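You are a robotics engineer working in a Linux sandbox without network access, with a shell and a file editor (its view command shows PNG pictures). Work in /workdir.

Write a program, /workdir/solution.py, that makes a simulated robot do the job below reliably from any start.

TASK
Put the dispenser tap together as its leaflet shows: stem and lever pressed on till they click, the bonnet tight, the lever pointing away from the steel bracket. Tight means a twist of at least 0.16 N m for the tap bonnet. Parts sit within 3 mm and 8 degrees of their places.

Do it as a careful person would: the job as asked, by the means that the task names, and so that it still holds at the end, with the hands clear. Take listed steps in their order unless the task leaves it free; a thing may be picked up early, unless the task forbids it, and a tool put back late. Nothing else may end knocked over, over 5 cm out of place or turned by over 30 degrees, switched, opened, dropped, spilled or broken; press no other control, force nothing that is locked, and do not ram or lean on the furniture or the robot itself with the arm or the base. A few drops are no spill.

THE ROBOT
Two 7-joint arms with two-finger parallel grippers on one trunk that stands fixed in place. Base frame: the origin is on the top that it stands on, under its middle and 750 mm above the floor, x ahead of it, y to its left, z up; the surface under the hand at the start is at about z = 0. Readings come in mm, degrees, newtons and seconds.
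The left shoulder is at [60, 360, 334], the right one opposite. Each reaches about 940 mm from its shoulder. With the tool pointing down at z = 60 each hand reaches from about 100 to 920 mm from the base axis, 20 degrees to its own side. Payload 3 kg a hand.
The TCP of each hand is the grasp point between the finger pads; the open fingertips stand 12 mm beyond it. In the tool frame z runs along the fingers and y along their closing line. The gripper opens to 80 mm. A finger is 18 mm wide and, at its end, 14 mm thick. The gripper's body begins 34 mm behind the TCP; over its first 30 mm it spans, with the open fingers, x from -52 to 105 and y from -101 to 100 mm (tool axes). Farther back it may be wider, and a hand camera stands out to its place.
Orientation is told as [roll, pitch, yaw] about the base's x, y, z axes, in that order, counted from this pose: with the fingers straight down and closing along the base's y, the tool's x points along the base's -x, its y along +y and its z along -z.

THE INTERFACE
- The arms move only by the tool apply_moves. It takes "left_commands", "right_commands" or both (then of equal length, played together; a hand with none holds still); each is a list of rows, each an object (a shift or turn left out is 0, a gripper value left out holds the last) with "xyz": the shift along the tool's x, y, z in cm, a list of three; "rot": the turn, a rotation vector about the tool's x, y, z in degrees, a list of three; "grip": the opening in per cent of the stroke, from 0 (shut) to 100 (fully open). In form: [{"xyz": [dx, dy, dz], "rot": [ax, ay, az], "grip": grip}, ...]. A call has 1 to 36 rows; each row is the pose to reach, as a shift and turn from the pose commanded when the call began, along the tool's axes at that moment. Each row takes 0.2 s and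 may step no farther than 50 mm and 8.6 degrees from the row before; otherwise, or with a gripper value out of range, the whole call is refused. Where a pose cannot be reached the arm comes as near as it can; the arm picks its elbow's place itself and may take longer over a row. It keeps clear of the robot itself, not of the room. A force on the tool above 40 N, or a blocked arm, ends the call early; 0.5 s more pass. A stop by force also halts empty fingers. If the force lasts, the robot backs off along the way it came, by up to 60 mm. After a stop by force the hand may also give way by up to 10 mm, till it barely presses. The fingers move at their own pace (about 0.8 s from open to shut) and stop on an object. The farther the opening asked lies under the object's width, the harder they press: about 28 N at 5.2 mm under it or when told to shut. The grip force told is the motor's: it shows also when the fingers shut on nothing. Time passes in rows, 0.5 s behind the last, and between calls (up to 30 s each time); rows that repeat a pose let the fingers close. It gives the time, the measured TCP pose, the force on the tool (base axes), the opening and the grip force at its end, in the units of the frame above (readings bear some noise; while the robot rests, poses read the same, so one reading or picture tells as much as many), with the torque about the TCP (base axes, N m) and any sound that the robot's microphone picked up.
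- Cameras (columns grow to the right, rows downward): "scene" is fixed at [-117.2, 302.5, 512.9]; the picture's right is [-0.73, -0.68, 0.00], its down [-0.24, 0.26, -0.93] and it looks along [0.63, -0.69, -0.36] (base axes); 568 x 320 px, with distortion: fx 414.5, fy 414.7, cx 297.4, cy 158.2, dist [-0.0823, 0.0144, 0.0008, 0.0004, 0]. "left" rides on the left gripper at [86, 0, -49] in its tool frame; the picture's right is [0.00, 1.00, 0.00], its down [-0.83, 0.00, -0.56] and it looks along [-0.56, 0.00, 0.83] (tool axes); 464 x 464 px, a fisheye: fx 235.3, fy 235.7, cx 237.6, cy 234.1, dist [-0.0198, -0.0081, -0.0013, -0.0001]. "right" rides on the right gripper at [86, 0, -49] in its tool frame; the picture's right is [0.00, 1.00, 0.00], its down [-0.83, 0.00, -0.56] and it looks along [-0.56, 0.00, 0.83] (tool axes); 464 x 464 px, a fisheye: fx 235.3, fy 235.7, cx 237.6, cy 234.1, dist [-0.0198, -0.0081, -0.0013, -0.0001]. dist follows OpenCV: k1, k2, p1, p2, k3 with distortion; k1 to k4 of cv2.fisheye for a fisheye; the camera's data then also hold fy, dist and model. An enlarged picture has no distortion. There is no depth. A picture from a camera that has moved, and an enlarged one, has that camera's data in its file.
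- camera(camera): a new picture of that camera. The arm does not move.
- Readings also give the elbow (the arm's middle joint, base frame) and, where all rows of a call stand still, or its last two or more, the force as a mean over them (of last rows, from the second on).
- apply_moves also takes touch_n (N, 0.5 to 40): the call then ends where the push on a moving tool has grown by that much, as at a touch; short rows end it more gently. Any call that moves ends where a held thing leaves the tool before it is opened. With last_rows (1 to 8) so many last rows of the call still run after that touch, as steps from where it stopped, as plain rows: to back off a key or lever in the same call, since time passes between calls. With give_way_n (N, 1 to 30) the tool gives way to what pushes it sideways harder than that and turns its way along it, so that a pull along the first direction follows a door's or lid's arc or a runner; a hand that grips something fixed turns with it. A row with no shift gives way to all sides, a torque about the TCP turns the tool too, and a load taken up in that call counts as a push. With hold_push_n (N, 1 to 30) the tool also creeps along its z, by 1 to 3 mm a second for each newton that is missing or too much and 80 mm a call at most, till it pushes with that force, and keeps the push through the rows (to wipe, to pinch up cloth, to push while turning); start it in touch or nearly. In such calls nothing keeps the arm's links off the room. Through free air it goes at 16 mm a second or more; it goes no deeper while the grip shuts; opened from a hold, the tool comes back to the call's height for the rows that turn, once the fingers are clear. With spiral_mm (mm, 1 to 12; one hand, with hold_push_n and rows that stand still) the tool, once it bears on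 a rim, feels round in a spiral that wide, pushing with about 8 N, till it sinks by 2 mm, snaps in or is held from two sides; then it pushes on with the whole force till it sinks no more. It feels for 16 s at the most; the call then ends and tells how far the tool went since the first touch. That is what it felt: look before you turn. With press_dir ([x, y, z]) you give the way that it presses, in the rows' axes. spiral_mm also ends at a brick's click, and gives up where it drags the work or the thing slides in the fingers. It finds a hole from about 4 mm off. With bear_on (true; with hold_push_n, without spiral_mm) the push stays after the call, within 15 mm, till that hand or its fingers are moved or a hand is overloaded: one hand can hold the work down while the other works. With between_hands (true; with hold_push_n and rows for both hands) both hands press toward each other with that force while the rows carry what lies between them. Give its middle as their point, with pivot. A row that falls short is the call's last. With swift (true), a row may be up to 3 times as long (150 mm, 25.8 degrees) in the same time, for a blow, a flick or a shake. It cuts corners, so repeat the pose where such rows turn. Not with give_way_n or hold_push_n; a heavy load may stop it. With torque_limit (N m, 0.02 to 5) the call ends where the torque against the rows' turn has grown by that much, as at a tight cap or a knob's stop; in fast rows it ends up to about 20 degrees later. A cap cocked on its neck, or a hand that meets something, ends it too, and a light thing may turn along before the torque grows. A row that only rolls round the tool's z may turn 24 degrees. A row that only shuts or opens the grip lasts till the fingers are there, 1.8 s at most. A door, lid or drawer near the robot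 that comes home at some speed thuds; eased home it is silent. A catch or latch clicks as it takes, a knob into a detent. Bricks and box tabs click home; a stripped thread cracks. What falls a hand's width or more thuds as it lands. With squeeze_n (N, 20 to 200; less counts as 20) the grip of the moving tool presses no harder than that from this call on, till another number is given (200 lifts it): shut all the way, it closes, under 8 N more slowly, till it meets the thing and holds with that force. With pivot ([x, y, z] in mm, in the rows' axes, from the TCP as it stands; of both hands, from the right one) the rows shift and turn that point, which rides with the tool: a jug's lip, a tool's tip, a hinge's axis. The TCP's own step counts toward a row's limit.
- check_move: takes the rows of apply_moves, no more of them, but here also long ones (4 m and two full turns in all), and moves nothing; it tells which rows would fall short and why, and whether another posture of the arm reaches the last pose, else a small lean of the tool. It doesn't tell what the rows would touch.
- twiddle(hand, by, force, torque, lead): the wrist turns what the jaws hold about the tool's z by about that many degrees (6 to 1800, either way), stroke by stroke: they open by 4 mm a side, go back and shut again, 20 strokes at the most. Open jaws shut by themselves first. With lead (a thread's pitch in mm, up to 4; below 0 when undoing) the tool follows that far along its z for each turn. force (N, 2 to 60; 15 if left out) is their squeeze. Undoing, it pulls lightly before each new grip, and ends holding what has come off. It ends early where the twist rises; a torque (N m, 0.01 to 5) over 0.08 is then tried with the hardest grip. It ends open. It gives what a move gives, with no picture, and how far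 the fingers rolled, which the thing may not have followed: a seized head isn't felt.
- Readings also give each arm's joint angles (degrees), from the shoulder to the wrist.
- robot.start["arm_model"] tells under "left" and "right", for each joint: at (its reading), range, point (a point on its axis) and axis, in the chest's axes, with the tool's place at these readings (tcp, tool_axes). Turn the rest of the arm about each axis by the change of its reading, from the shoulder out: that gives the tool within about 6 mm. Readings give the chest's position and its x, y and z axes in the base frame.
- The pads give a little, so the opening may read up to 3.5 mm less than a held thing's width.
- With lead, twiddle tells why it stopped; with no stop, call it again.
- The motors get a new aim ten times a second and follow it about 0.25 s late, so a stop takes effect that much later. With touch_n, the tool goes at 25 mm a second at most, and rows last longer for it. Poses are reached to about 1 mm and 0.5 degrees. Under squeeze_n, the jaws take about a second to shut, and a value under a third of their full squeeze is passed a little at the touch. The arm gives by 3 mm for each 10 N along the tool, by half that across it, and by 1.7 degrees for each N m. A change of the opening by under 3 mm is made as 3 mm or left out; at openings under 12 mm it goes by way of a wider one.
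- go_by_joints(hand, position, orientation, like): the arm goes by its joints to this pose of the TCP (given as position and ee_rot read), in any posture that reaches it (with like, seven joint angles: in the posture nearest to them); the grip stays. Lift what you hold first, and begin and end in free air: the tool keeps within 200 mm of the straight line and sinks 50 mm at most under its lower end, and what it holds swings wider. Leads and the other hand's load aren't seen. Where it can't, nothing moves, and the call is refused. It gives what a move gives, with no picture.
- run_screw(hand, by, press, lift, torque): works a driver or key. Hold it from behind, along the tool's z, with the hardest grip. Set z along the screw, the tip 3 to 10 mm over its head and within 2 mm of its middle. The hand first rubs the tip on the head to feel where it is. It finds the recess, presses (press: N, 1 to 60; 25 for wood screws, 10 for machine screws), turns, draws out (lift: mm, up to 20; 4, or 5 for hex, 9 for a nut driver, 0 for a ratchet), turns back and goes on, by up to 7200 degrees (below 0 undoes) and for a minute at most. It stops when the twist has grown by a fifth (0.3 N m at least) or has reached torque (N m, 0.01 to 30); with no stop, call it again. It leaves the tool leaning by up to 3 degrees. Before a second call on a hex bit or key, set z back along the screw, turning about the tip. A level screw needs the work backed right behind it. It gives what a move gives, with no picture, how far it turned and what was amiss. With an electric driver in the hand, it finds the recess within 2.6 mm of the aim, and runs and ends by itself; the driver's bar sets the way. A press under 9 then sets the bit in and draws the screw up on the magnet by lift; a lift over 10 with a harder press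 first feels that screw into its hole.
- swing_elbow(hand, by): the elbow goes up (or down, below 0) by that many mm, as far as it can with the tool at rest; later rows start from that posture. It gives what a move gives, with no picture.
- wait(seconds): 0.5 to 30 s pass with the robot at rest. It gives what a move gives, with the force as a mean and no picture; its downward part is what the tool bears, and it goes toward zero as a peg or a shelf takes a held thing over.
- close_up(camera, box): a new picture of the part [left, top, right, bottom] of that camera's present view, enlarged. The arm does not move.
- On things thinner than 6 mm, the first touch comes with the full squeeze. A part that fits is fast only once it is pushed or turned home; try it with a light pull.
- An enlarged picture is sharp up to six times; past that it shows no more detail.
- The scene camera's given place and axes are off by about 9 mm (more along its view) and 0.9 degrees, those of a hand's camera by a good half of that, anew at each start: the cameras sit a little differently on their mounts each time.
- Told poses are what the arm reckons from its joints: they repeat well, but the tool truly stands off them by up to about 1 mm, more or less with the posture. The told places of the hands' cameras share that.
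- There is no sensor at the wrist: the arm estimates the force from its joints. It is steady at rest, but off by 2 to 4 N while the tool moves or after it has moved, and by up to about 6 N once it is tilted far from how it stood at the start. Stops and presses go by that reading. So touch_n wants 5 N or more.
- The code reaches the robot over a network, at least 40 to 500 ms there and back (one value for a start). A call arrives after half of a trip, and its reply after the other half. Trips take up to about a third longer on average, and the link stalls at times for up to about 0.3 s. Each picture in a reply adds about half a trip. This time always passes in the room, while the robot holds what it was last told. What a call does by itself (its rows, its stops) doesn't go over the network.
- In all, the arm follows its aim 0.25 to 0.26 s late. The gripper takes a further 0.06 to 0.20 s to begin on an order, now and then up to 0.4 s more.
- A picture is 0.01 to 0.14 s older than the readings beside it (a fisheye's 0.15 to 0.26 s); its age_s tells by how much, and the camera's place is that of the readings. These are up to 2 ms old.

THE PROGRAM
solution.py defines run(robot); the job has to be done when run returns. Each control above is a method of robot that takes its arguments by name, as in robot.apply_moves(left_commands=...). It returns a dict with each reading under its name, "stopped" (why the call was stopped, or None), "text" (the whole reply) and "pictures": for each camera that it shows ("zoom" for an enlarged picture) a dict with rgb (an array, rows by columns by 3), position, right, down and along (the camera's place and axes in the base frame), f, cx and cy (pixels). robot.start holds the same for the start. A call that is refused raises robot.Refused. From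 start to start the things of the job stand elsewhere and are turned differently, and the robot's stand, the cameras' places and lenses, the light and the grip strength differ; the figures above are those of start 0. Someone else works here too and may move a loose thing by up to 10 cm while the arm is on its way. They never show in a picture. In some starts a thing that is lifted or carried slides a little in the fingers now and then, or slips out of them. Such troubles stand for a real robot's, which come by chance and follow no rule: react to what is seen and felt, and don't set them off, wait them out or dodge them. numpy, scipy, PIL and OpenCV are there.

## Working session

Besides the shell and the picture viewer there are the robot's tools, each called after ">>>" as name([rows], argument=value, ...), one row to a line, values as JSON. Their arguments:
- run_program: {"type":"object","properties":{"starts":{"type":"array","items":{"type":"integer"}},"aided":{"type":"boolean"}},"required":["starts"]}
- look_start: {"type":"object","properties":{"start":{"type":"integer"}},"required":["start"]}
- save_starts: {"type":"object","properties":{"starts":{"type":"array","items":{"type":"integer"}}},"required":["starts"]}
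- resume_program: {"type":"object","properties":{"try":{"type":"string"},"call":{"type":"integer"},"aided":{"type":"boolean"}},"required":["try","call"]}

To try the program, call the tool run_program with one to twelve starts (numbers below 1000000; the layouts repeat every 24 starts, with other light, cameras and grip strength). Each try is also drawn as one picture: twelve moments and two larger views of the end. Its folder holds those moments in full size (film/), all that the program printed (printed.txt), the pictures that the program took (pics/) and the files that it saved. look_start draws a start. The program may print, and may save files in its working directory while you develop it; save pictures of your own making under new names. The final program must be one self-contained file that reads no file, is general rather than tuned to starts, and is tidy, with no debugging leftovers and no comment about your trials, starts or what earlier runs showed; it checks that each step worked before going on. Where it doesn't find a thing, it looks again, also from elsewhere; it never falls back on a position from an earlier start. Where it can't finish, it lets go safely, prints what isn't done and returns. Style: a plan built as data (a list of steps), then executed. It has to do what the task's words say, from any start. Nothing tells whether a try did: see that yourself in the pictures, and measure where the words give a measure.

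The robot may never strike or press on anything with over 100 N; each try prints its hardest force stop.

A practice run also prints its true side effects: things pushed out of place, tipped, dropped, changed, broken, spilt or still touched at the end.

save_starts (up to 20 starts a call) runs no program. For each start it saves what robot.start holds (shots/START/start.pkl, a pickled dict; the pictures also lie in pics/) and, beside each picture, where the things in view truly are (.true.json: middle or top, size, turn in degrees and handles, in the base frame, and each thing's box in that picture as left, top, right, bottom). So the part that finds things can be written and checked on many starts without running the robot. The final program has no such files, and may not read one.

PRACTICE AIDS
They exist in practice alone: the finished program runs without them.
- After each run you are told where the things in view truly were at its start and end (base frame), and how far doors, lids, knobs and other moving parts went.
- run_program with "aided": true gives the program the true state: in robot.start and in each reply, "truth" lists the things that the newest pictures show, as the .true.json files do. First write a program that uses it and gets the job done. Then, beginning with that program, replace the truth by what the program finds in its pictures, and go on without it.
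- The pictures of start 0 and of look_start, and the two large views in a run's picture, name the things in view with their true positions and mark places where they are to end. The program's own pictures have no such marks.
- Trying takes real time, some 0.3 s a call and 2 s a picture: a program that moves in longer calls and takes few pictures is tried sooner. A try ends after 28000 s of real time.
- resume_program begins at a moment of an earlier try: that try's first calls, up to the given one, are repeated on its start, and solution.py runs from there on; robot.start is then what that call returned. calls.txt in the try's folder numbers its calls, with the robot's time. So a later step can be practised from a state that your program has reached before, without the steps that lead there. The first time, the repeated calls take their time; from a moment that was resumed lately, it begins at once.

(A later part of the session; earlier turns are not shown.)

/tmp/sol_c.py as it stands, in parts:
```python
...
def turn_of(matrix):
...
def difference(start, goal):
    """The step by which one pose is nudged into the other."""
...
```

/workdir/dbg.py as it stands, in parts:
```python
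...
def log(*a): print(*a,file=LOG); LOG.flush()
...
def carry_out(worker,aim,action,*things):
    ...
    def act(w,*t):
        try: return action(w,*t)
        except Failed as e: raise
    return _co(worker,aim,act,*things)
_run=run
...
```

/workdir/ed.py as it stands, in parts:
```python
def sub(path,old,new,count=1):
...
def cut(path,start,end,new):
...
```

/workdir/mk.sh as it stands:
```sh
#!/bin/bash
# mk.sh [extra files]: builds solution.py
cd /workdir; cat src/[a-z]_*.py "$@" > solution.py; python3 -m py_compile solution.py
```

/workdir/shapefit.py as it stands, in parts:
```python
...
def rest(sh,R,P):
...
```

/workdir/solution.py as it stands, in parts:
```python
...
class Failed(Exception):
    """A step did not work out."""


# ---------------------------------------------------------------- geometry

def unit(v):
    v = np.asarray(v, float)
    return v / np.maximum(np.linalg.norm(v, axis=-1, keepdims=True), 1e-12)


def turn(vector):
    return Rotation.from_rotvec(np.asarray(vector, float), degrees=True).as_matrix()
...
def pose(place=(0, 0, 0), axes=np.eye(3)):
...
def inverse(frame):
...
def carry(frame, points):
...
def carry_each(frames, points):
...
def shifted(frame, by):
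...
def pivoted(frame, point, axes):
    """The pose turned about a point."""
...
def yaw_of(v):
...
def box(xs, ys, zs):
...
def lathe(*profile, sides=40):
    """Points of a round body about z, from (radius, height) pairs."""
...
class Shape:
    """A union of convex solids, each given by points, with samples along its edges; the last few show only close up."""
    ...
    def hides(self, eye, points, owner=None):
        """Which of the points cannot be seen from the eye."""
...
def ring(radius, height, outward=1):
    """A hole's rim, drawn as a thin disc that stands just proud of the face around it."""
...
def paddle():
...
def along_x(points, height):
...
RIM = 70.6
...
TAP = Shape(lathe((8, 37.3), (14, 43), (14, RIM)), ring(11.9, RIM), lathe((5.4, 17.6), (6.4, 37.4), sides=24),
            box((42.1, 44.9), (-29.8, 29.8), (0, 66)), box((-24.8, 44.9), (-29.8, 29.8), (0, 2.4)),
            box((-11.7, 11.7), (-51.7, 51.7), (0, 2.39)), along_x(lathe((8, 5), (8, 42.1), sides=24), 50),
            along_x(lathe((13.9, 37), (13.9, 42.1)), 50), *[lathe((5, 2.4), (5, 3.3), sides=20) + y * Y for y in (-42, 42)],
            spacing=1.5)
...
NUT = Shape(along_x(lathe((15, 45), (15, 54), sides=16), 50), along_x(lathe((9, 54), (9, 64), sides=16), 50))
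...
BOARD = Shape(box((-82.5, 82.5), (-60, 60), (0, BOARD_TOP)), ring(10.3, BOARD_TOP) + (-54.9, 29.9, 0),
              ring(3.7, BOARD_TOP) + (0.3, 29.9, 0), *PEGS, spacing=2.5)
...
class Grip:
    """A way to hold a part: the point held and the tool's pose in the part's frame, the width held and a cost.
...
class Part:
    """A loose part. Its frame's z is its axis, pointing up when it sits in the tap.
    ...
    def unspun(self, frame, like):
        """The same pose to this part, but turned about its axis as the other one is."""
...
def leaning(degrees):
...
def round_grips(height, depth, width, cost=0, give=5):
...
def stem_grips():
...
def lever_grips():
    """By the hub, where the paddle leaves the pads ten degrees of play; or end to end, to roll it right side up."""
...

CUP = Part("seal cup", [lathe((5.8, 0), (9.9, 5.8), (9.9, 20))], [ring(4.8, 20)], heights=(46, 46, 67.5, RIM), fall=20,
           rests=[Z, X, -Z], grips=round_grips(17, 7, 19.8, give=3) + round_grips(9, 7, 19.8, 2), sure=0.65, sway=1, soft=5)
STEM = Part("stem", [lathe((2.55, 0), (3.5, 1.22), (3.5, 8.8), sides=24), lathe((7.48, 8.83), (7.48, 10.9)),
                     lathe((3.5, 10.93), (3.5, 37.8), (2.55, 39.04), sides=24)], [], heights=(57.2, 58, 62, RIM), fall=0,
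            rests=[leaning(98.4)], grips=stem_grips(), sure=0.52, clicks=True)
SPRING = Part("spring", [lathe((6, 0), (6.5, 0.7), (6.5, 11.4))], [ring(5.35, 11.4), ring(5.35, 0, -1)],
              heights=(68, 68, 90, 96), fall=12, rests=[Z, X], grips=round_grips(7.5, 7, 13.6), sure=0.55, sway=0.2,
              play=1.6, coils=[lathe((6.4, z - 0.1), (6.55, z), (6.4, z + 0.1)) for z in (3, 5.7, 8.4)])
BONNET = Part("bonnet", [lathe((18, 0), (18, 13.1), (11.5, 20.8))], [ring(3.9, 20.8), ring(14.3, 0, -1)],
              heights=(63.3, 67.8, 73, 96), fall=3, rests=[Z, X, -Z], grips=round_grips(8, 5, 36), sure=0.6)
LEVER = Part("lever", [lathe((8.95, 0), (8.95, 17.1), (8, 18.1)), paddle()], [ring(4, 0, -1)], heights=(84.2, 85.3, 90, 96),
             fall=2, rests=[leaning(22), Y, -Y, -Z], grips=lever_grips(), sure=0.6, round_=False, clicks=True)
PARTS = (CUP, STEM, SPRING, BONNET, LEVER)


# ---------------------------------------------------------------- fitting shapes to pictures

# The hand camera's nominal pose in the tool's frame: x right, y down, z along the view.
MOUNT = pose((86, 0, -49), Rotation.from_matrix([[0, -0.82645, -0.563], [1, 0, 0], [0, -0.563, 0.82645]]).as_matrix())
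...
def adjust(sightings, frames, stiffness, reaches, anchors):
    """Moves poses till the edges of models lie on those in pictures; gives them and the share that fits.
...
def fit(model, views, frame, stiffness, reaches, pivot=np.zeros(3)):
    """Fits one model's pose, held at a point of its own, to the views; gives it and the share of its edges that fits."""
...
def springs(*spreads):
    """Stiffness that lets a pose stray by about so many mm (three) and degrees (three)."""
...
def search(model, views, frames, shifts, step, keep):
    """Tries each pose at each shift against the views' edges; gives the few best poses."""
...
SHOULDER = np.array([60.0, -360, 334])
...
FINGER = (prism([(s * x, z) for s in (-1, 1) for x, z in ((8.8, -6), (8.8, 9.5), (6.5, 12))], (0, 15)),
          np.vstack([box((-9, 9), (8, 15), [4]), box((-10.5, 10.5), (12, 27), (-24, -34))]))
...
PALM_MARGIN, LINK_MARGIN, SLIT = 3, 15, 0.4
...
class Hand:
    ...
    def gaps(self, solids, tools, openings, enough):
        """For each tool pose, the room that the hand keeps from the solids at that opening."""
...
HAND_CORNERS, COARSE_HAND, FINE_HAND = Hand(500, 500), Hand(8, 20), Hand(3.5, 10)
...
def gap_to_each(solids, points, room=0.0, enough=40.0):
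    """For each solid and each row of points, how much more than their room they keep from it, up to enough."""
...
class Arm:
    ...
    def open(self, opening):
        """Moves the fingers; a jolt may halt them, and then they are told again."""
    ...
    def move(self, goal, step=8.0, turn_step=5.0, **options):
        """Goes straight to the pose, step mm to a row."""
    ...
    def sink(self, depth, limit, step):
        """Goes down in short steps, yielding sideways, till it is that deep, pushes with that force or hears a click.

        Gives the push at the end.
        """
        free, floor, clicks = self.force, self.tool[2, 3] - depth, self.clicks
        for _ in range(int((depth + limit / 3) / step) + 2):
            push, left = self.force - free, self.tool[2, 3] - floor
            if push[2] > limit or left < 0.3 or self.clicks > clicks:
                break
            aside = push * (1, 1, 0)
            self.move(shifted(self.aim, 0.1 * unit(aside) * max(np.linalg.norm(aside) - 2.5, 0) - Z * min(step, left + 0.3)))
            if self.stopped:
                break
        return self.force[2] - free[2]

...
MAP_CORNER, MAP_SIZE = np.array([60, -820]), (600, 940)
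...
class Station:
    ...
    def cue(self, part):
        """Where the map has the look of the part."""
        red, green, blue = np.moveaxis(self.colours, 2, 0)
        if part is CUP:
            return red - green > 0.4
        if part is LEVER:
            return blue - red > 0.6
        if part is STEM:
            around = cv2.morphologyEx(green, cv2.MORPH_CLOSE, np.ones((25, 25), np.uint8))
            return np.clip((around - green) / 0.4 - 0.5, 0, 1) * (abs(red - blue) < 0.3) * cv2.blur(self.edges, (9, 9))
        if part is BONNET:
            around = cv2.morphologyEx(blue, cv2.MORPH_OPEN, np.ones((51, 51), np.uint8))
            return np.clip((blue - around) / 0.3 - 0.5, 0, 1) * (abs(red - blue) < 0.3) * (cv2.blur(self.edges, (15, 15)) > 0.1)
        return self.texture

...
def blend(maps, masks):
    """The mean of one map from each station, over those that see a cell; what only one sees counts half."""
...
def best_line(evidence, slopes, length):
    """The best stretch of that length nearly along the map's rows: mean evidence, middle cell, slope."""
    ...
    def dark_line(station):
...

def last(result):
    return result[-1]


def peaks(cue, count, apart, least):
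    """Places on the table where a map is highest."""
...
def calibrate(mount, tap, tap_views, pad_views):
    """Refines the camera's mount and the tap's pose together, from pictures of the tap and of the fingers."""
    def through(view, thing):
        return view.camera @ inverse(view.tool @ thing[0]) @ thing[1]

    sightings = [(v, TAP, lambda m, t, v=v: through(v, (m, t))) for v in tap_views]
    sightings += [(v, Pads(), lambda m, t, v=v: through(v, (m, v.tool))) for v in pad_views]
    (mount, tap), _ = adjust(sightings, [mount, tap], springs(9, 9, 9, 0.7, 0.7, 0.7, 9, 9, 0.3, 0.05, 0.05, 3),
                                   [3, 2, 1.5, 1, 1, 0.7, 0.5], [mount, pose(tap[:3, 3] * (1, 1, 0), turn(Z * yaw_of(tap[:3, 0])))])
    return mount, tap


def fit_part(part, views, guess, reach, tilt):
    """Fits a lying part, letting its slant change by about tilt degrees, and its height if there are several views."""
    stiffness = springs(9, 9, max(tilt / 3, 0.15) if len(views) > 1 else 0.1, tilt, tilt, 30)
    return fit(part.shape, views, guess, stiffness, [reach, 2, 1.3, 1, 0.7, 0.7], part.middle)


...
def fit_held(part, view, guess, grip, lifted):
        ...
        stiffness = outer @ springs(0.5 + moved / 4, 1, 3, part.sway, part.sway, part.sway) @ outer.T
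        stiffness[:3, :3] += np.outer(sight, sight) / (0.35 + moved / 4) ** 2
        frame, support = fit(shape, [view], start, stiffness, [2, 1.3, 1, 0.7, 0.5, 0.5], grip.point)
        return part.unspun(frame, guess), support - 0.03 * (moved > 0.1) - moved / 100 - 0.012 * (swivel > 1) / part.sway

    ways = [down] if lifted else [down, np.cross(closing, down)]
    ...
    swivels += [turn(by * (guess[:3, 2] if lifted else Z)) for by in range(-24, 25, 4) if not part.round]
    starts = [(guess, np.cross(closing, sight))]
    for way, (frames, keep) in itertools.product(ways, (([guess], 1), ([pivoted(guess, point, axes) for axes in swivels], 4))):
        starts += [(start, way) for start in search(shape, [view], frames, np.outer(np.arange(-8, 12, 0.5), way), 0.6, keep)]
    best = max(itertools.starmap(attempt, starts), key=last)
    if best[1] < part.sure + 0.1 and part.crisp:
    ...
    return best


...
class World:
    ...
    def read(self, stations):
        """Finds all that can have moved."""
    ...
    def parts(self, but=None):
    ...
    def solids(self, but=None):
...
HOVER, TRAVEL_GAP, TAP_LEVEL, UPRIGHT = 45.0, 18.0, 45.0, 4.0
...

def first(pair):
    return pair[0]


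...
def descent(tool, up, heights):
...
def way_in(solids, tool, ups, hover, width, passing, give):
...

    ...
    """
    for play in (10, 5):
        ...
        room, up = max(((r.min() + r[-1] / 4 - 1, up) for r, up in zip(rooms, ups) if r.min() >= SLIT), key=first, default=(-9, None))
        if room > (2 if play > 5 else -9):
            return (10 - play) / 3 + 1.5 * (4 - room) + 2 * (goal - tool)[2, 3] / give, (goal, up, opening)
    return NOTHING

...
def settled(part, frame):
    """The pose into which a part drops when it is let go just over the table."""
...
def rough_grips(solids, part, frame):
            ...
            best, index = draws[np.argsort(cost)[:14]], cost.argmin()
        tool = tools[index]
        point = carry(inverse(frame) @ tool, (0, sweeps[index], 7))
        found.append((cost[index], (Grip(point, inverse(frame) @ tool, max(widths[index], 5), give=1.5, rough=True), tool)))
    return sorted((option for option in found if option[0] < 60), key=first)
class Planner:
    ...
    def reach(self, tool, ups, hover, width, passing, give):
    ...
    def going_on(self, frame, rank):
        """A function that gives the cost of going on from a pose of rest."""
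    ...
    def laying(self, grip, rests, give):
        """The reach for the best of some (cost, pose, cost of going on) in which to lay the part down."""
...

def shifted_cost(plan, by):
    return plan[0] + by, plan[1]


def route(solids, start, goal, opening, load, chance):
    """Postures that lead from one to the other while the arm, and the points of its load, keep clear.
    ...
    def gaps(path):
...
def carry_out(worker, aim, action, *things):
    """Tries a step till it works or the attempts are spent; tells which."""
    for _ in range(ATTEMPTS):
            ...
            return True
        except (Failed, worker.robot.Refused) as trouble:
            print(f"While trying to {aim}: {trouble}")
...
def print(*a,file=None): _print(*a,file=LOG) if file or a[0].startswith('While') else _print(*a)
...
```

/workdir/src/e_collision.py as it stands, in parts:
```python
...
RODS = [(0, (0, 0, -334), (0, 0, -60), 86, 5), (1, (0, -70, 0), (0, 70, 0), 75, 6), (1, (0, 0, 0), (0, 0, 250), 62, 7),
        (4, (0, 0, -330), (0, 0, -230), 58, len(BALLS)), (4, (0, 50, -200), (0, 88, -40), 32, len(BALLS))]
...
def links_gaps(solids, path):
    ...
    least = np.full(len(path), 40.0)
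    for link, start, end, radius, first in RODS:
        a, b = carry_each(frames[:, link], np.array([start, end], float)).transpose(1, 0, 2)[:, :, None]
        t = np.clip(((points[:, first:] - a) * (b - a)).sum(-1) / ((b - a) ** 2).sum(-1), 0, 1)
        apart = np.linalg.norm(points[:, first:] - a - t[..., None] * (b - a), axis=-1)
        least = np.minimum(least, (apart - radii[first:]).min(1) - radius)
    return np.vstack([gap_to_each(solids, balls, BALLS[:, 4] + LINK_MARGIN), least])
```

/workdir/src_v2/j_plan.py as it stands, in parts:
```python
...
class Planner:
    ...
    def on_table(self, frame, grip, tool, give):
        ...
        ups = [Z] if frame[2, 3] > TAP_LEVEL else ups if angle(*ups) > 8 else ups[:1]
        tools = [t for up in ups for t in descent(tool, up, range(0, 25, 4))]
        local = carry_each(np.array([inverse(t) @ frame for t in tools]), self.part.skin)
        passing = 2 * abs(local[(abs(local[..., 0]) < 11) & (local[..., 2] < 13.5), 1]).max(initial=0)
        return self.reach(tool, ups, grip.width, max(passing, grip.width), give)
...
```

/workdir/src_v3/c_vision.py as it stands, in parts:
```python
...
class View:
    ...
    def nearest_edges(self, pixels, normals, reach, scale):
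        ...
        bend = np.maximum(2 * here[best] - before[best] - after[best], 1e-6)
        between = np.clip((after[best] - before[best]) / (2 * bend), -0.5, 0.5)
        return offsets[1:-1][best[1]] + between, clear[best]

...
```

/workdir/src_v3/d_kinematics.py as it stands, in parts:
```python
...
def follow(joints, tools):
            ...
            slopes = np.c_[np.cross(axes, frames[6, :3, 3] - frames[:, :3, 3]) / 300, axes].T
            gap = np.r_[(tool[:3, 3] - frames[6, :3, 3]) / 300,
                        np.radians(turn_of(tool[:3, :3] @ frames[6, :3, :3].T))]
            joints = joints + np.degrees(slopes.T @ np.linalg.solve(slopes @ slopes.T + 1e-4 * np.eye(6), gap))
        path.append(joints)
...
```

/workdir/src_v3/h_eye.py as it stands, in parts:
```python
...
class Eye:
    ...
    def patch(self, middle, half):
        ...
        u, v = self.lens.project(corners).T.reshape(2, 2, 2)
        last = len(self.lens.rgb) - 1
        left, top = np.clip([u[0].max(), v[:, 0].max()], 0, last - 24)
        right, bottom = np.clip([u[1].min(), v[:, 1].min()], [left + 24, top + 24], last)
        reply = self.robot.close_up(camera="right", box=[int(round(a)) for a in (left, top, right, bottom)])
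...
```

View /workdir/runs/039_start113/film.png

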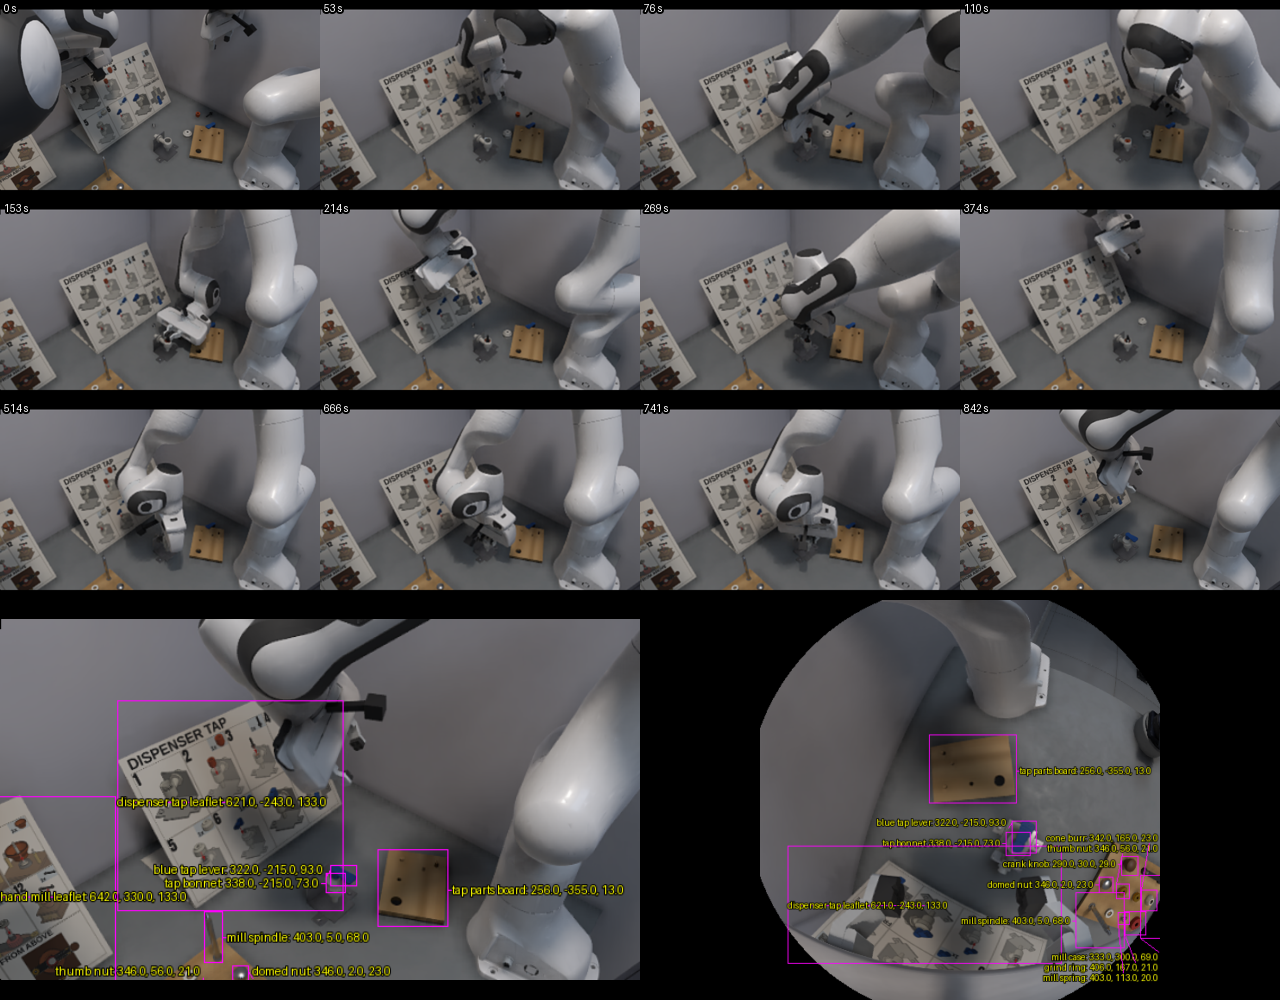

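```bash
cd /workdir && cp -r src src_v4 && awk 'length>120 {print FILENAME":"FNR": "$0}' src/*.py | sed 's/src.//'; cat ed.py; python3 -m pyflakes --version 2>&1 | head -1
```

```text
b_models.py:25:             along_x(lathe((13.9, 37), (13.9, 42.1)), 50), *[lathe((5, 2.4), (5, 3.3), sides=20) + y * Y for y in (-42, 42)],
b_models.py:38: LEAFLET = Shape(np.vstack([box([0], (-210, 210), [0]), box([96], (-210, 210), [265]), box([192], (-210, 210), [0])]), spacing=6)
b_models.py:41: # The kit next to this one, from the near right corner of its board: that board with its parts, its leaflet and the rest.
b_models.py:42: OTHER_KIT = (box((0, 178), (0, 600), (0, 140)), box((265, 600), (115, 600), (0, 280)), box((-40, 600), (230, 600), (0, 280)))
b_models.py:62:     """A grip on a point that lies depth beyond the TCP and aside of it, the fingers pitched about their closing line."""
b_models.py:149:            rests=[Z, X, -Z], grips=round_grips(17, 7, 19.8, give=3) + round_grips(9, 7, 19.8, 2), sure=0.65, sway=1, soft=5)
b_models.py:151:                      lathe((3.5, 10.93), (3.5, 37.8), (2.55, 39.04), sides=24)], [], heights=(57.2, 58, 62, RIM), fall=0,
b_models.py:158: LEVER = Part("lever", [lathe((8.95, 0), (8.95, 17.1), (8, 18.1)), paddle()], [ring(4, 0, -1)], heights=(84.2, 85.3, 90, 96),
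c_vision.py:58:         """How strongly an edge shows across each normal at each offset, in units of the grain; slanted ones count less."""
c_vision.py:135:     """Fits one model's pose, held at a point of its own, to the views; gives it and the share of its edges that fits."""
c_vision.py:137:     frames, support = adjust([(view, model, lambda f: f @ back) for view in views], [start], stiffness, reaches, [start])
e_collision.py:64:     return Shape(box((-20, 20), (-103, 103), (-34, -100)), *[(cloud + Y * opening / 2) * (1, side, 1) for cloud in FINGER for side in (1, -1)])
g_arm.py:73:             self.move(shifted(self.aim, 0.1 * unit(aside) * max(np.linalg.norm(aside) - 2.5, 0) - Z * min(step, left + 0.3)))
i_survey.py:95:             return np.clip((blue - around) / 0.3 - 0.5, 0, 1) * (abs(red - blue) < 0.3) * (cv2.blur(self.edges, (15, 15)) > 0.1)
i_survey.py:130:     evidence = blend([dark_line(s) for s in stations], [s.shown for s in stations])[:, :int(SHOULDER[1] - 100 - MAP_CORNER[1])]
i_survey.py:170:     warmth = blend([s.colours[..., :2].mean(2) - s.colours[..., 2] > 0.25 for s in stations], [s.shown for s in stations])
i_survey.py:195:         frame, support = max((fit(TAP, views, g, springs(9, 9, 3, 0.3, 0.3, 9), [5, 3, 2, 1.5, 1]) for g in guesses), key=last)
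i_survey.py:209:                                    [3, 2, 1.5, 1, 1, 0.7, 0.5], [mount, pose(tap[:3, 3] * (1, 1, 0), turn(Z * yaw_of(tap[:3, 0])))])
i_survey.py:220:     """The fit of a part at rest, or, where that is not good enough, the fit of a leaning one if it is clearly better."""
i_survey.py:226:     return max([(frame, support)] + [(f, s - part.doubt) for f, s in fits if carry(f, part.skin)[:, 2].min() > -2.5], key=last)
i_survey.py:251:     """The pose of a lying part in a close picture; unless it fits very well as it was thought to lie, other ways are tried."""
i_survey.py:280:         return part.unspun(frame, guess), support - 0.03 * (moved > 0.1) - moved / 100 - 0.012 * (swivel > 1) / part.sway
i_survey.py:286:     for way, (frames, keep) in itertools.product(ways, (([guess], 1), ([pivoted(guess, point, axes) for axes in swivels], 4))):
i_survey.py:287:         starts += [(start, way) for start in search(shape, [view], frames, np.outer(np.arange(-8, 12, 0.5), way), 0.6, keep)]
i_survey.py:310:     straight, support = fit(part.shape, views, guess, springs(0.3, 0.3, 3, 1, 1, 10), [1.5, 1, 0.7, 0.5, 0.5], part.middle)
i_survey.py:317:     askew, askew_support = max((fit(part.shape, views, s, springs(2, 2, 5, 9, 9, 20), [2, 1.3, 1, 0.7, 0.5], part.middle)
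i_survey.py:371:         things = [(TAP, self.tap), (NUT, self.tap), (BOARD, self.board)] + [(part.shape, frame) for part, frame in self.parts(but)]
j_plan.py:16:     """The best, give or take the slack, of rising (least cost, option) pairs; price gives the further cost and outcome."""
j_plan.py:90:         rooms = [FINE_HAND.gaps(solids, descent(goal, up, hover * np.array([0.1, 0.22, 0.4, 0.65, 1])), opening, 4) for up in ups]
j_plan.py:91:         room, up = max(((r.min() + r[-1] / 4 - 1, up) for r, up in zip(rooms, ups) if r.min() >= SLIT), key=first, default=(-9, None))
j_plan.py:141:     """Of (cost, tool pose, opening, option) rows, the costs and options that leave the hand room, the cheapest first."""
j_plan.py:153:     """For each row of points in the tool's frame, how far either way those reach that lie between pads so much larger."""
j_plan.py:177:         room = np.minimum(*(COARSE_HAND.gaps(solids, tools, o, 3) for o in (np.minimum(opening, 80), np.maximum(width, 0))))
j_plan.py:180:         cost = (5 * taper + np.maximum(5 - width, 0) + abs(sweep) * sweep_cost - jam + abs(draws[:, 1:4]) @ (0.3, 0.05, 0.2)
j_plan.py:188:             draws = np.vstack([best[:10], chance.multivariate_normal(best.mean(0), 2 * np.cov(best.T) + 0.05 * np.eye(6), 70)])
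j_plan.py:193:         found.append((cost[index], (Grip(point, inverse(frame) @ tool, max(widths[index], 5), give=1.5, rough=True), tool)))
j_plan.py:222:         local = carry_each(np.array([inverse(t) @ frame for up in ups for t in descent(tool, up, range(0, 25, 4))]), self.part.skin)
j_plan.py:225:         hidden = np.any([solid.shape.hides(eye, points) for solid in self.solids[1:]], axis=0) * (frame[2, 3] < TAP_LEVEL)
j_plan.py:242:         return shifted_cost(self.at_tap(tools, part.brink + 20 - part.landing, grip.width, max(part.fall, 0.1)), low_camera)
j_plan.py:252:         """The reach that has the fingers round the tap's axis, the wrist wound back so that it can roll by the stroke."""
j_plan.py:302:         return self.laying(grip, [(cost, frame, self.going_on(settled(self.part, frame), rank)) for cost, frame in frames], 10)
j_plan.py:354:         least[:-1] = np.minimum(least[:-1], gap_to_each(solids, points, np.r_[COARSE_HAND.room, np.zeros(len(load))], TRAVEL_GAP))
j_plan.py:392:         via = ends[side] + chance.uniform() ** 2 * (ends[1 - side] - ends[side]) + chance.normal(0, min(10 + count / 6, 60), 7)
k_hand.py:211:                 if max(abs(off[:2])) < 2.5 + part.play / 2 and off[2] < part.landing + 2 + part.play and max(abs(off[3:])) < 6:
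def sub(path,old,new,count=1):
    path='/workdir/'+path; s=open(path).read(); assert old in s,(path,old[:60]); open(path,'w').write(s.replace(old,new,count))
def cut(path,start,end,new):
    path='/workdir/'+path; s=open(path).read(); a=s.index(start); b=s.index(end,a) if end else len(s); open(path,'w').write(s[:a]+new+s[b:])
A,B,C,D,E,G,H,I,J,K,L=['src/%s.py'%n for n in 'a_core b_models c_vision d_kinematics e_collision g_arm h_eye i_survey j_plan k_hand l_job'.split()]
python3.13: No module named pyflakes
```

```bash
cd /workdir && cat > e3.py <<'EOF'
from ed import *
# --- models
sub(B,'''            along_x(lathe((13.9, 37), (13.9, 42.1)), 50), *[lathe((5, 2.4), (5, 3.3), sides=20) + y * Y for y in (-42, 42)],
            spacing=1.5)''','''            along_x(lathe((13.9, 37), (13.9, 42.1)), 50),
            *[lathe((5, 2.4), (5, 3.3), sides=20) + y * Y for y in (-42, 42)], spacing=1.5)''')
sub(B,'''LEAFLET = Shape(np.vstack([box([0], (-210, 210), [0]), box([96], (-210, 210), [265]), box([192], (-210, 210), [0])]), spacing=6)''',
'''LEAFLET = Shape(np.vstack([box((0, 192), (-210, 210), [0]), box([96], (-210, 210), [265])]), spacing=6)''')
sub(B,'''# The kit next to this one, from the near right corner of its board: that board with its parts, its leaflet and the rest.
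OTHER_KIT = (box((0, 178), (0, 600), (0, 140)), box((265, 600), (115, 600), (0, 280)), box((-40, 600), (230, 600), (0, 280)))''',
'''# The kit next to this one, from the near right corner of its board: that board with its parts, its leaflet, the rest.
OTHER_KIT = (box((0, 178), (0, 600), (0, 140)), box((265, 600), (115, 600), (0, 280)),
             box((-40, 600), (230, 600), (0, 280)))''')
sub(B,'''"""A grip on a point that lies depth beyond the TCP and aside of it, the fingers pitched about their closing line."""''',
'''"""A grip on a point that lies depth beyond the TCP and aside of it, the hand pitched about its closing line."""''')
cut(B,'CUP = Part("seal cup"','PARTS = (','''CUP = Part("seal cup", [lathe((5.8, 0), (9.9, 5.8), (9.9, 20))], [ring(4.8, 20)],
           heights=(46, 46, 67.5, RIM), fall=20, rests=[Z, X, -Z],
           grips=round_grips(17, 7, 19.8, give=3) + round_grips(9, 7, 19.8, 2), sure=0.65, sway=1, soft=5)
STEM = Part("stem", [lathe((2.55, 0), (3.5, 1.22), (3.5, 8.8), sides=24), lathe((7.48, 8.83), (7.48, 10.9)),
                     lathe((3.5, 10.93), (3.5, 37.8), (2.55, 39.04), sides=24)], [],
            heights=(57.2, 58, 62, RIM), fall=0, rests=[leaning(98.4)],
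            grips=stem_grips(), sure=0.52, clicks=True)
SPRING = Part("spring", [lathe((6, 0), (6.5, 0.7), (6.5, 11.4))], [ring(5.35, 11.4), ring(5.35, 0, -1)],
              heights=(68, 68, 90, 96), fall=12, rests=[Z, X],
              grips=round_grips(7.5, 7, 13.6), sure=0.55, sway=0.2, play=1.6,
              coils=[lathe((6.4, z - 0.1), (6.55, z), (6.4, z + 0.1)) for z in (3, 5.7, 8.4)])
BONNET = Part("bonnet", [lathe((18, 0), (18, 13.1), (11.5, 20.8))], [ring(3.9, 20.8), ring(14.3, 0, -1)],
              heights=(63.3, 67.8, 73, 96), fall=3, rests=[Z, X, -Z],
              grips=round_grips(8, 5, 36), sure=0.6)
LEVER = Part("lever", [lathe((8.95, 0), (8.95, 17.1), (8, 18.1)), paddle()], [ring(4, 0, -1)],
             heights=(84.2, 85.3, 90, 96), fall=2, rests=[leaning(22), Y, -Y, -Z],
             grips=lever_grips(), sure=0.6, round_=False, clicks=True)
''')
# --- vision
sub(C,'"""How strongly an edge shows across each normal at each offset, in units of the grain; slanted ones count less."""',
      '"""How strongly an edge shows across each normal at each offset, in grains; slanted ones count less."""')
sub(C,'''"""Fits one model's pose, held at a point of its own, to the views; gives it and the share of its edges that fits."""''',
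      '''"""Fits one model's pose, held at a point of its own, to the views; gives it and the share that fits."""''')
sub(C,'''    frames, support = adjust([(view, model, lambda f: f @ back) for view in views], [start], stiffness, reaches, [start])''',
      '''    sightings = [(view, model, lambda f: f @ back) for view in views]
    frames, support = adjust(sightings, [start], stiffness, reaches, [start])''')
sub(E,'''    return Shape(box((-20, 20), (-103, 103), (-34, -100)), *[(cloud + Y * opening / 2) * (1, side, 1) for cloud in FINGER for side in (1, -1)])''',
'''    fingers = [(cloud + Y * opening / 2) * (1, side, 1) for cloud in FINGER for side in (1, -1)]
    return Shape(box((-20, 20), (-103, 103), (-34, -100)), *fingers)''')
sub(G,'''            aside = push * (1, 1, 0)
            self.move(shifted(self.aim, 0.1 * unit(aside) * max(np.linalg.norm(aside) - 2.5, 0) - Z * min(step, left + 0.3)))''',
'''            aside = 0.1 * unit(push * (1, 1, 0)) * max(np.linalg.norm(push[:2]) - 2.5, 0)
            self.move(shifted(self.aim, aside - Z * min(step, left + 0.3)))''')
# --- survey
sub(I,'''        if part is STEM:
            around = cv2.morphologyEx(green, cv2.MORPH_CLOSE, np.ones((25, 25), np.uint8))
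            return np.clip((around - green) / 0.4 - 0.5, 0, 1) * (abs(red - blue) < 0.3) * cv2.blur(self.edges, (9, 9))
''','''        grey = abs(red - blue) < 0.3
        if part is STEM:
            around = cv2.morphologyEx(green, cv2.MORPH_CLOSE, np.ones((25, 25), np.uint8))
            return np.clip((around - green) / 0.4 - 0.5, 0, 1) * grey * cv2.blur(self.edges, (9, 9))
''')
sub(I,'''0, 1) * (abs(red - blue) < 0.3) * (cv2.blur(self.edges, (15, 15)) > 0.1)''','''0, 1) * grey * (cv2.blur(self.edges, (15, 15)) > 0.1)''')
sub(I,'''    evidence = blend([dark_line(s) for s in stations], [s.shown for s in stations])[:, :int(SHOULDER[1] - 100 - MAP_CORNER[1])]
    strength, cell, slope = best_line(evidence.T, np.arange(-0.2, 0.2, 0.005), 400)''',
'''    evidence = blend([dark_line(s) for s in stations], [s.shown for s in stations])
    past_the_arm = int(SHOULDER[1] - 100 - MAP_CORNER[1])
    strength, cell, slope = best_line(evidence[:, :past_the_arm].T, np.arange(-0.2, 0.2, 0.005), 400)''')
sub(I,'''    warmth = blend([s.colours[..., :2].mean(2) - s.colours[..., 2] > 0.25 for s in stations], [s.shown for s in stations])
''','''    warm = [s.colours[..., :2].mean(2) - s.colours[..., 2] > 0.25 for s in stations]
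    warmth = blend(warm, [s.shown for s in stations])
''')
sub(I,'''        frame, support = max((fit(TAP, views, g, springs(9, 9, 3, 0.3, 0.3, 9), [5, 3, 2, 1.5, 1]) for g in guesses), key=last)
''','''        fits = [fit(TAP, views, guess, springs(9, 9, 3, 0.3, 0.3, 9), [5, 3, 2, 1.5, 1]) for guess in guesses]
        frame, support = max(fits, key=last)
''')
cut(I,'    (mount, tap), _ = adjust(','\n\ndef fit_part','''    level_tap = pose(tap[:3, 3] * (1, 1, 0), turn(Z * yaw_of(tap[:3, 0])))
    stiffness = springs(9, 9, 9, 0.7, 0.7, 0.7, 9, 9, 0.3, 0.05, 0.05, 3)
    return adjust(sightings, [mount, tap], stiffness, [3, 2, 1.5, 1, 1, 0.7, 0.5], [mount, level_tap])[0]
''')
sub(I,'"""The fit of a part at rest, or, where that is not good enough, the fit of a leaning one if it is clearly better."""',
      '"""The fit of a part at rest or, where that is not good enough, that of a leaning one if it is clearly better."""')
sub(I,'''    return max([(frame, support)] + [(f, s - part.doubt) for f, s in fits if carry(f, part.skin)[:, 2].min() > -2.5], key=last)''',
'''    fits = [(f, s - part.doubt) for f, s in fits if carry(f, part.skin)[:, 2].min() > -2.5]
    return max([(frame, support), *fits], key=last)''')
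sub(I,'"""The pose of a lying part in a close picture; unless it fits very well as it was thought to lie, other ways are tried."""',
      '"""The pose of a lying part in a close picture; unless it fits very well as expected, other ways are tried."""')
sub(I,'''        return part.unspun(frame, guess), support - 0.03 * (moved > 0.1) - moved / 100 - 0.012 * (swivel > 1) / part.sway''',
'''        doubt = 0.03 * (moved > 0.1) + moved / 100 + 0.012 * (swivel > 1) / part.sway
        return part.unspun(frame, guess), support - doubt''')
cut(I,'''    starts = [(guess, np.cross(closing, sight))]''','''    best = max(itertools.starmap(attempt''','''    swivelled, starts = [pivoted(guess, point, axes) for axes in swivels], [(guess, np.cross(closing, sight))]
    for way, (frames, keep) in itertools.product(ways, (([guess], 1), (swivelled, 4))):
        slides = np.outer(np.arange(-8, 12, 0.5), way)
        starts += [(start, way) for start in search(shape, [view], frames, slides, 0.6, keep)]
''')
sub(I,'''    straight, support = fit(part.shape, views, guess, springs(0.3, 0.3, 3, 1, 1, 10), [1.5, 1, 0.7, 0.5, 0.5], part.middle)''',
'''    tight, loose = springs(0.3, 0.3, 3, 1, 1, 10), springs(2, 2, 5, 9, 9, 20)
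    straight, support = fit(part.shape, views, guess, tight, [1.5, 1, 0.7, 0.5, 0.5], part.middle)''')
sub(I,'''    askew, askew_support = max((fit(part.shape, views, s, springs(2, 2, 5, 9, 9, 20), [2, 1.3, 1, 0.7, 0.5], part.middle)
                                for s in starts), key=last)''','''    fits = [fit(part.shape, views, start, loose, [2, 1.3, 1, 0.7, 0.5], part.middle) for start in starts]
    askew, askew_support = max(fits, key=last)''')
sub(I,'''        things = [(TAP, self.tap), (NUT, self.tap), (BOARD, self.board)] + [(part.shape, frame) for part, frame in self.parts(but)]
''','''        things = [(TAP, self.tap), (NUT, self.tap), (BOARD, self.board)]
        things += [(part.shape, frame) for part, frame in self.parts(but)]
''')
sub(I,'''def last(result):
    return result[-1]


''','')
sub(A,'''    """A step did not work out."""

''','''    """A step did not work out."""


def first(items):
    return items[0]


def last(items):
    return items[-1]

''')
# --- plan
sub(J,'''def first(pair):
    return pair[0]
''','''def dearer(plan, by):
    return plan[0] + by, plan[1]
''')
sub(J,'''def shifted_cost(plan, by):
    return plan[0] + by, plan[1]


''','')
sub(J,'shifted_cost(','dearer(',99)
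sub(J,'"""The best, give or take the slack, of rising (least cost, option) pairs; price gives the further cost and outcome."""',
      '"""The best, give or take the slack, of rising (least cost, option) pairs; price gives further cost and outcome."""')
cut(J,'        rooms = [FINE_HAND.gaps(solids, descent(goal, up, hover','        if room > (2 if','''        heights = hover * np.array([0.1, 0.22, 0.4, 0.65, 1])
        rooms = [(FINE_HAND.gaps(solids, descent(goal, up, heights), opening, 4), up) for up in ups]
        rooms = [(gaps.min() + gaps[-1] / 4 - 1, up) for gaps, up in rooms if gaps.min() >= SLIT]
        room, up = max(rooms, key=first, default=(-9, None))
''')
sub(J,'"""Of (cost, tool pose, opening, option) rows, the costs and options that leave the hand room, the cheapest first."""',
      '"""Of (cost, tool pose, opening, option) rows, the costs and options that leave the hand room, cheapest first."""')
sub(J,'''"""For each row of points in the tool's frame, how far either way those reach that lie between pads so much larger."""''',
      '''"""For rows of points in the tool's frame, how far either way those reach that lie between pads so much larger."""''')
sub(J,'''        room = np.minimum(*(COARSE_HAND.gaps(solids, tools, o, 3) for o in (np.minimum(opening, 80), np.maximum(width, 0))))''',
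'''        room = np.minimum(COARSE_HAND.gaps(solids, tools, np.minimum(opening, 80), 3),
                          COARSE_HAND.gaps(solids, tools, np.maximum(width, 0), 3))''')
sub(J,'''        cost = (5 * taper + np.maximum(5 - width, 0) + abs(sweep) * sweep_cost - jam + abs(draws[:, 1:4]) @ (0.3, 0.05, 0.2)
                + (3 - room) + 8''','''        cost = (5 * taper + np.maximum(5 - width, 0) + abs(sweep) * sweep_cost - jam
                + abs(draws[:, 1:4]) @ (0.3, 0.05, 0.2)
                + (3 - room) + 8''')
sub(J,'''            draws = np.vstack([best[:10], chance.multivariate_normal(best.mean(0), 2 * np.cov(best.T) + 0.05 * np.eye(6), 70)])
''','''            spread = 2 * np.cov(best.T) + 0.05 * np.eye(6)
            draws = np.vstack([best[:10], chance.multivariate_normal(best.mean(0), spread, 70)])
''')
sub(J,'''        tool = tools[index]
        point = carry(inverse(frame) @ tool, (0, sweeps[index], 7))
        found.append((cost[index], (Grip(point, inverse(frame) @ tool, max(widths[index], 5), give=1.5, rough=True), tool)))''',
'''        own = inverse(frame) @ tools[index]
        grip = Grip(carry(own, (0, sweeps[index], 7)), own, max(widths[index], 5), give=1.5, rough=True)
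        found.append((cost[index], (grip, tools[index])))''')
sub(J,'''        local = carry_each(np.array([inverse(t) @ frame for up in ups for t in descent(tool, up, range(0, 25, 4))]), self.part.skin)
''','''        tools = [t for up in ups for t in descent(tool, up, range(0, 25, 4))]
        local = carry_each(np.array([inverse(t) @ frame for t in tools]), self.part.skin)
''')
sub(J,'''        hidden = np.any([solid.shape.hides(eye, points) for solid in self.solids[1:]], axis=0) * (frame[2, 3] < TAP_LEVEL)
        return dearer(self.reach(tool, ups, HOVER, grip.width, max(passing, grip.width), give), 8 * hidden.mean())''',
'''        hidden = np.any([solid.shape.hides(eye, points) for solid in self.solids[1:]], axis=0).mean()
        plan = self.reach(tool, ups, HOVER, grip.width, max(passing, grip.width), give)
        return dearer(plan, 8 * hidden * (frame[2, 3] < TAP_LEVEL))''')
sub(J,'"""The reach that has the fingers round the tap\'s axis, the wrist wound back so that it can roll by the stroke."""',
      '"""The reach that has the fingers round the tap\'s axis, the wrist wound back to roll by the stroke."""')
sub(J,'''        return self.laying(grip, [(cost, frame, self.going_on(settled(self.part, frame), rank)) for cost, frame in frames], 10)''',
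'''        rests = [(cost, frame, self.going_on(settled(self.part, frame), rank)) for cost, frame in frames]
        return self.laying(grip, rests, 10)''')
sub(J,'''        least[:-1] = np.minimum(least[:-1], gap_to_each(solids, points, np.r_[COARSE_HAND.room, np.zeros(len(load))], TRAVEL_GAP))
''','''        room = np.r_[COARSE_HAND.room, np.zeros(len(load))]
        least[:-1] = np.minimum(least[:-1], gap_to_each(solids, points, room, TRAVEL_GAP))
''')
sub(J,'''        via = ends[side] + chance.uniform() ** 2 * (ends[1 - side] - ends[side]) + chance.normal(0, min(10 + count / 6, 60), 7)
''','''        via = ends[side] + chance.uniform() ** 2 * (ends[1 - side] - ends[side])
        via += chance.normal(0, min(10 + count / 6, 60), 7)
''')
sub(K,'''                if max(abs(off[:2])) < 2.5 + part.play / 2 and off[2] < part.landing + 2 + part.play and max(abs(off[3:])) < 6:
''','''                straight = max(abs(off[:2])) < 2.5 + part.play / 2 and max(abs(off[3:])) < 6
                if straight and off[2] < part.landing + 2 + part.play:
''')
sub(L,'''        except (Failed, worker.robot.Refused) as trouble:''','''        except Exception as trouble:''')
sub(L,'"""Tries a step till it works or the attempts are spent; tells which."""','"""Tries a step till it works or the attempts are spent; tells which. No trouble ends the program."""')
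EOF
python3 e3.py && awk 'length>120 {print FILENAME":"FNR": "$0}' src/*.py; ./mk.sh && python3 - <<'EOF'
import ast,re
src=open('/workdir/solution.py').read()
t=ast.parse(src)
names=set()
for n in ast.walk(t):
    if isinstance(n,(ast.FunctionDef,ast.ClassDef)): names.add(n.name)
for n in t.body:
    if isinstance(n,ast.Assign):
        for x in ast.walk(n.targets[0]):
            if isinstance(x,ast.Name): names.add(x.id)
for n in ast.walk(t):
    if isinstance(n,ast.Attribute) and isinstance(n.ctx,ast.Store): names.add(n.attr)
print([n for n in names if len(re.findall(r'\b'+n+r'\b',src))<2])
# local shadowing of first/last
for n in ast.walk(t):
    if isinstance(n,ast.FunctionDef):
        st={x.id for x in ast.walk(n) if isinstance(x,ast.Name) and isinstance(x.ctx,ast.Store)}|{a.arg for a in n.args.args}
        top={m.name for m in t.body if isinstance(m,ast.FunctionDef)}
        if st&top: print(n.name,st&top)
EOF
```

```text
['run']
follow {'gap'}
links_gaps {'first'}
nearest_edges {'between'}
patch {'last'}
```

```bash
cd /workdir && cat > e4.py <<'EOF'
from ed import *
sub(D,'''            gap = np.r_[(tool[:3, 3] - frames[6, :3, 3]) / 300,
                        np.radians(turn_of(tool[:3, :3] @ frames[6, :3, :3].T))]
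''','''            left = difference(frames[6], tool) / np.repeat([300, np.degrees(1)], 3)
''')
sub(D,'1e-4 * np.eye(6), gap))','1e-4 * np.eye(6), left))')
sub(E,'for link, start, end, radius, first in RODS:','for link, start, end, radius, skip in RODS:')
sub(E,'points[:, first:]','points[:, skip:]',9); sub(E,'radii[first:]','radii[skip:]')
sub(C,'''        between = np.clip((after[best] - before[best]) / (2 * bend), -0.5, 0.5)
        return offsets[1:-1][best[1]] + between, clear[best]''','''        fraction = np.clip((after[best] - before[best]) / (2 * bend), -0.5, 0.5)
        return offsets[1:-1][best[1]] + fraction, clear[best]''')
sub(H,'''        last = len(self.lens.rgb) - 1
        left, top = np.clip([u[0].max(), v[:, 0].max()], 0, last - 24)
        right, bottom = np.clip([u[1].min(), v[:, 1].min()], [left + 24, top + 24], last)''','''        edge = len(self.lens.rgb) - 1
        left, top = np.clip([u[0].max(), v[:, 0].max()], 0, edge - 24)
        right, bottom = np.clip([u[1].min(), v[:, 1].min()], [left + 24, top + 24], edge)''')
sub('dbg.py','''        except Failed as e: raise
''','''        except (Failed,w.robot.Refused): raise
        except Exception: log('CRASH',traceback.format_exc()); raise
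''')
EOF
python3 e4.py && ./mk.sh && grep -n "shifted_cost" *.py | grep -v "^e[0-9]" | head; cat t5.py | head -40; cat dev.py | head -60
```

```text
from dev import *
import time
for a in sys.argv[1:]:
    i=int(a.split(':')[0]); only=[int(k) for k in a.split(':')[1:]]
    w=loadworld(i); near=np.array([0,-20,0,140,0,40,0.]); o=[]
    for n,p in enumerate(PARTS):
        t=time.time(); s=''
        for k in range(4 if not only or n in only else 0):
            P=Planner(w,p,near,[]); c,r=P.best_pick(w.places[p])
            if r is None: s+='NONE'; break
            same,g,re=r; near=re.joints; s+='%.0f%s p%d l%d w%d/%d '%(c,'R'*g.rough,pitch_of(g),angle(re.goal[:3,2],-Z),g.width,re.opening)
            a=P.fitting(g); b=P.setting_down(g) if a[0]>FAIR+REGRIP else NOTHING
            if min(a[0],b[0])==np.inf: b=P.putting_back(g,re.goal[2,:3])
            if min(a[0],b[0])==np.inf: s+='STUCK'; break
            nxt=a[1] if a[0]<=b[0] else b[1]
            try: route(P.solids+[CLUTTER],re.joints,nxt.joints,g.width,carry(inverse(g.tool),p.skin),np.random.default_rng(0))
            except Failed: s+='ROUTE '
            near=nxt.joints
            if a[0]<=b[0]: break
            w.places[p]=settled(p,b[1].goal@inverse(g.tool)); s+='> '
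        if s: o.append('%s %s%ds'%(p.name[:3],s,time.time()-t))
        w.places.pop(p); w.seated[p]=p.seat
    print(i,' | '.join(o),flush=True)
import sys,glob,pickle,json
for _f in sorted(glob.glob('/workdir/src/[a-z]_*.py')): exec(compile(open(_f).read(),_f,'exec'))
from PIL import Image
from geo import sheet, truth
np.set_printoptions(suppress=True,linewidth=170,precision=2)
def camT(p): return pose(p['position'],Rotation.from_matrix(np.stack([p['right'],p['down'],p['along']],1)).as_matrix())
def draw(view,edges,frame,col=(0,255,0),im=None,s=1):
    if im is None:
        im=view.rgb.astype(np.float32); im=(255*np.clip(im/np.percentile(im,99.5),0,1)**0.7).astype(np.uint8)
        im=cv2.resize(im,None,fx=s,fy=s,interpolation=cv2.INTER_CUBIC)
    P=edges.seen(view,frame)[0]
    for u in view.project(carry(frame,P)):
        u=(u+0.5)*s-0.5
        cv2.circle(im,(int(round(u[0]*16)),int(round(u[1]*16))),10,col,-1,cv2.LINE_AA,4)
    return im
NOM=pose([86,0,-49],Rotation.from_matrix([[0,-0.82645,-0.563],[1,0,0],[0,-0.563,0.82645]]).as_matrix())
def loadrun(r):
    o=pickle.load(open(r+'/out.pkl','rb')); x=np.load(r+'/calib.npy')
    dl=np.mean([p['position']-p['tcp'][0]-p['tcp'][1]@[86,0,-49] for p in o],0)
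    V={}
    for p in o:
        v=View(p,shifted(camT(p),-dl)@pose(x[3:6],turn(x[:3]))); v.pic=p
        V[p['tag']+('F' if 'model' in p else '')]=v
    return V
def loadsurvey(r,mount=None):
    o,tr=pickle.load(open(r+'/out.pkl','rb')); V={}
    for p in o: V.setdefault(p['tag'],[]).append(View(p,p['tool'],p['op'],MOUNT if mount is None else mount))
    return V
_LF=[(637,-391,-89),(607,-359,-80),(568,-400,-83),(624,-409,-86),(599,-202,-88),(607,-305,-90),(617,-472,-98),(608,-225,-100),(645,-400,-89),(635,-456,-92),(581,-241,-82),(623,-368,-85),(636,-307,-91),(596,-290,-94),(610,-320,-90),(629,-257,-88),(616,-295,-87),(621,-243,-89),(601,-229,-88),(567,-390,-91),(604,-220,-100),(594,-285,-84),(577,-336,-86),(542,-268,-86)]
TN={'seal cup':'seal cup','stem':'valve stem','spring':'tap spring','bonnet':'tap bonnet','lever':'blue tap lever'}
def tr(i):
    i%=24; T=truth(i); o={k:np.array(T[v]['centre']) for k,v in TN.items()}
    b={6:(387,-628,-82),11:(248,-503,-65)}.get(i) or (*T['tap parts board']['centre'][:2],T['tap parts board']['yaw'])
    m=T['mill parts board']['centre'] if 'mill parts board' in T else np.array(T['mill spindle']['centre'])+(-55,80,0); o['tap']=np.array([m[0]-9.4,m[1]-300,0]); o['wall']=m[1]-635; o['board']=np.array(b); o['leaflet']=np.array(_LF[i])
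    return o
SUR=sorted(glob.glob('/workdir/runs/01[23]_start*'),key=lambda r:int(r.split('start')[1]))
def stations(i,mount=None):
    V=loadsurvey(SUR[i],pickle.load(open('/workdir/v/mounts.pkl','rb'))[i] if mount is None else mount)
    return [Station(V[f'wide{k}'][0],V[f'tile{k}']) for k in range(3)],V
def crop(v,model,f,p,h=45,s=3):
    u=v.project(p); im=draw(v,model,f,s=s); u=(u*s).astype(int); im=np.pad(im,((400,400),(400,400),(0,0)))
    return im[u[1]+400-s*h:u[1]+400+s*h,u[0]+400-s*h:u[0]+400+s*h]
def loadworld(i):
    W=pickle.load(open(f'/workdir/v/nworld{i}.pkl','rb')); w=World(); w.tap,w.board=W[:2]; w.fixed=[Solid(c,margin=m) for c,m in W[2]]
    w.places={p:W[3][p.name] for p in PARTS if p.name in W[3]}; return w
def chain(w,p,near):
    t=time.time(); s=''
    for k in range(4):
        P=Planner(w,p,near,[]); c,r=P.best_pick(w.places[p])
        if r is None: s+='NONE '; break
        same,g,re=r; near=re.joints; s+='%.0f%s p%d l%d w%d/%d '%(c,'R'*g.rough,pitch_of(g),angle(re.goal[:3,2],-Z),g.width,re.opening)
        a=P.fitting(g); b=P.setting_down(g) if a[0]>FAIR+REGRIP else NOTHING
        if min(a[0],b[0])==np.inf: b=P.putting_back(g,re.goal[2,:3])
        if min(a[0],b[0])==np.inf: s+='STUCK '; break
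        nxt=a[1] if a[0]<=b[0] else b[1]
        try: route(P.solids+[CLUTTER],re.joints,nxt.joints,g.width,carry(inverse(g.tool),p.skin),np.random.default_rng(0))
        except Failed: s+='ROUTE '
        near=nxt.joints
        if a[0]<=b[0]: break
        w.places[p]=settled(p,b[1].goal@inverse(g.tool)); s+='> '
```

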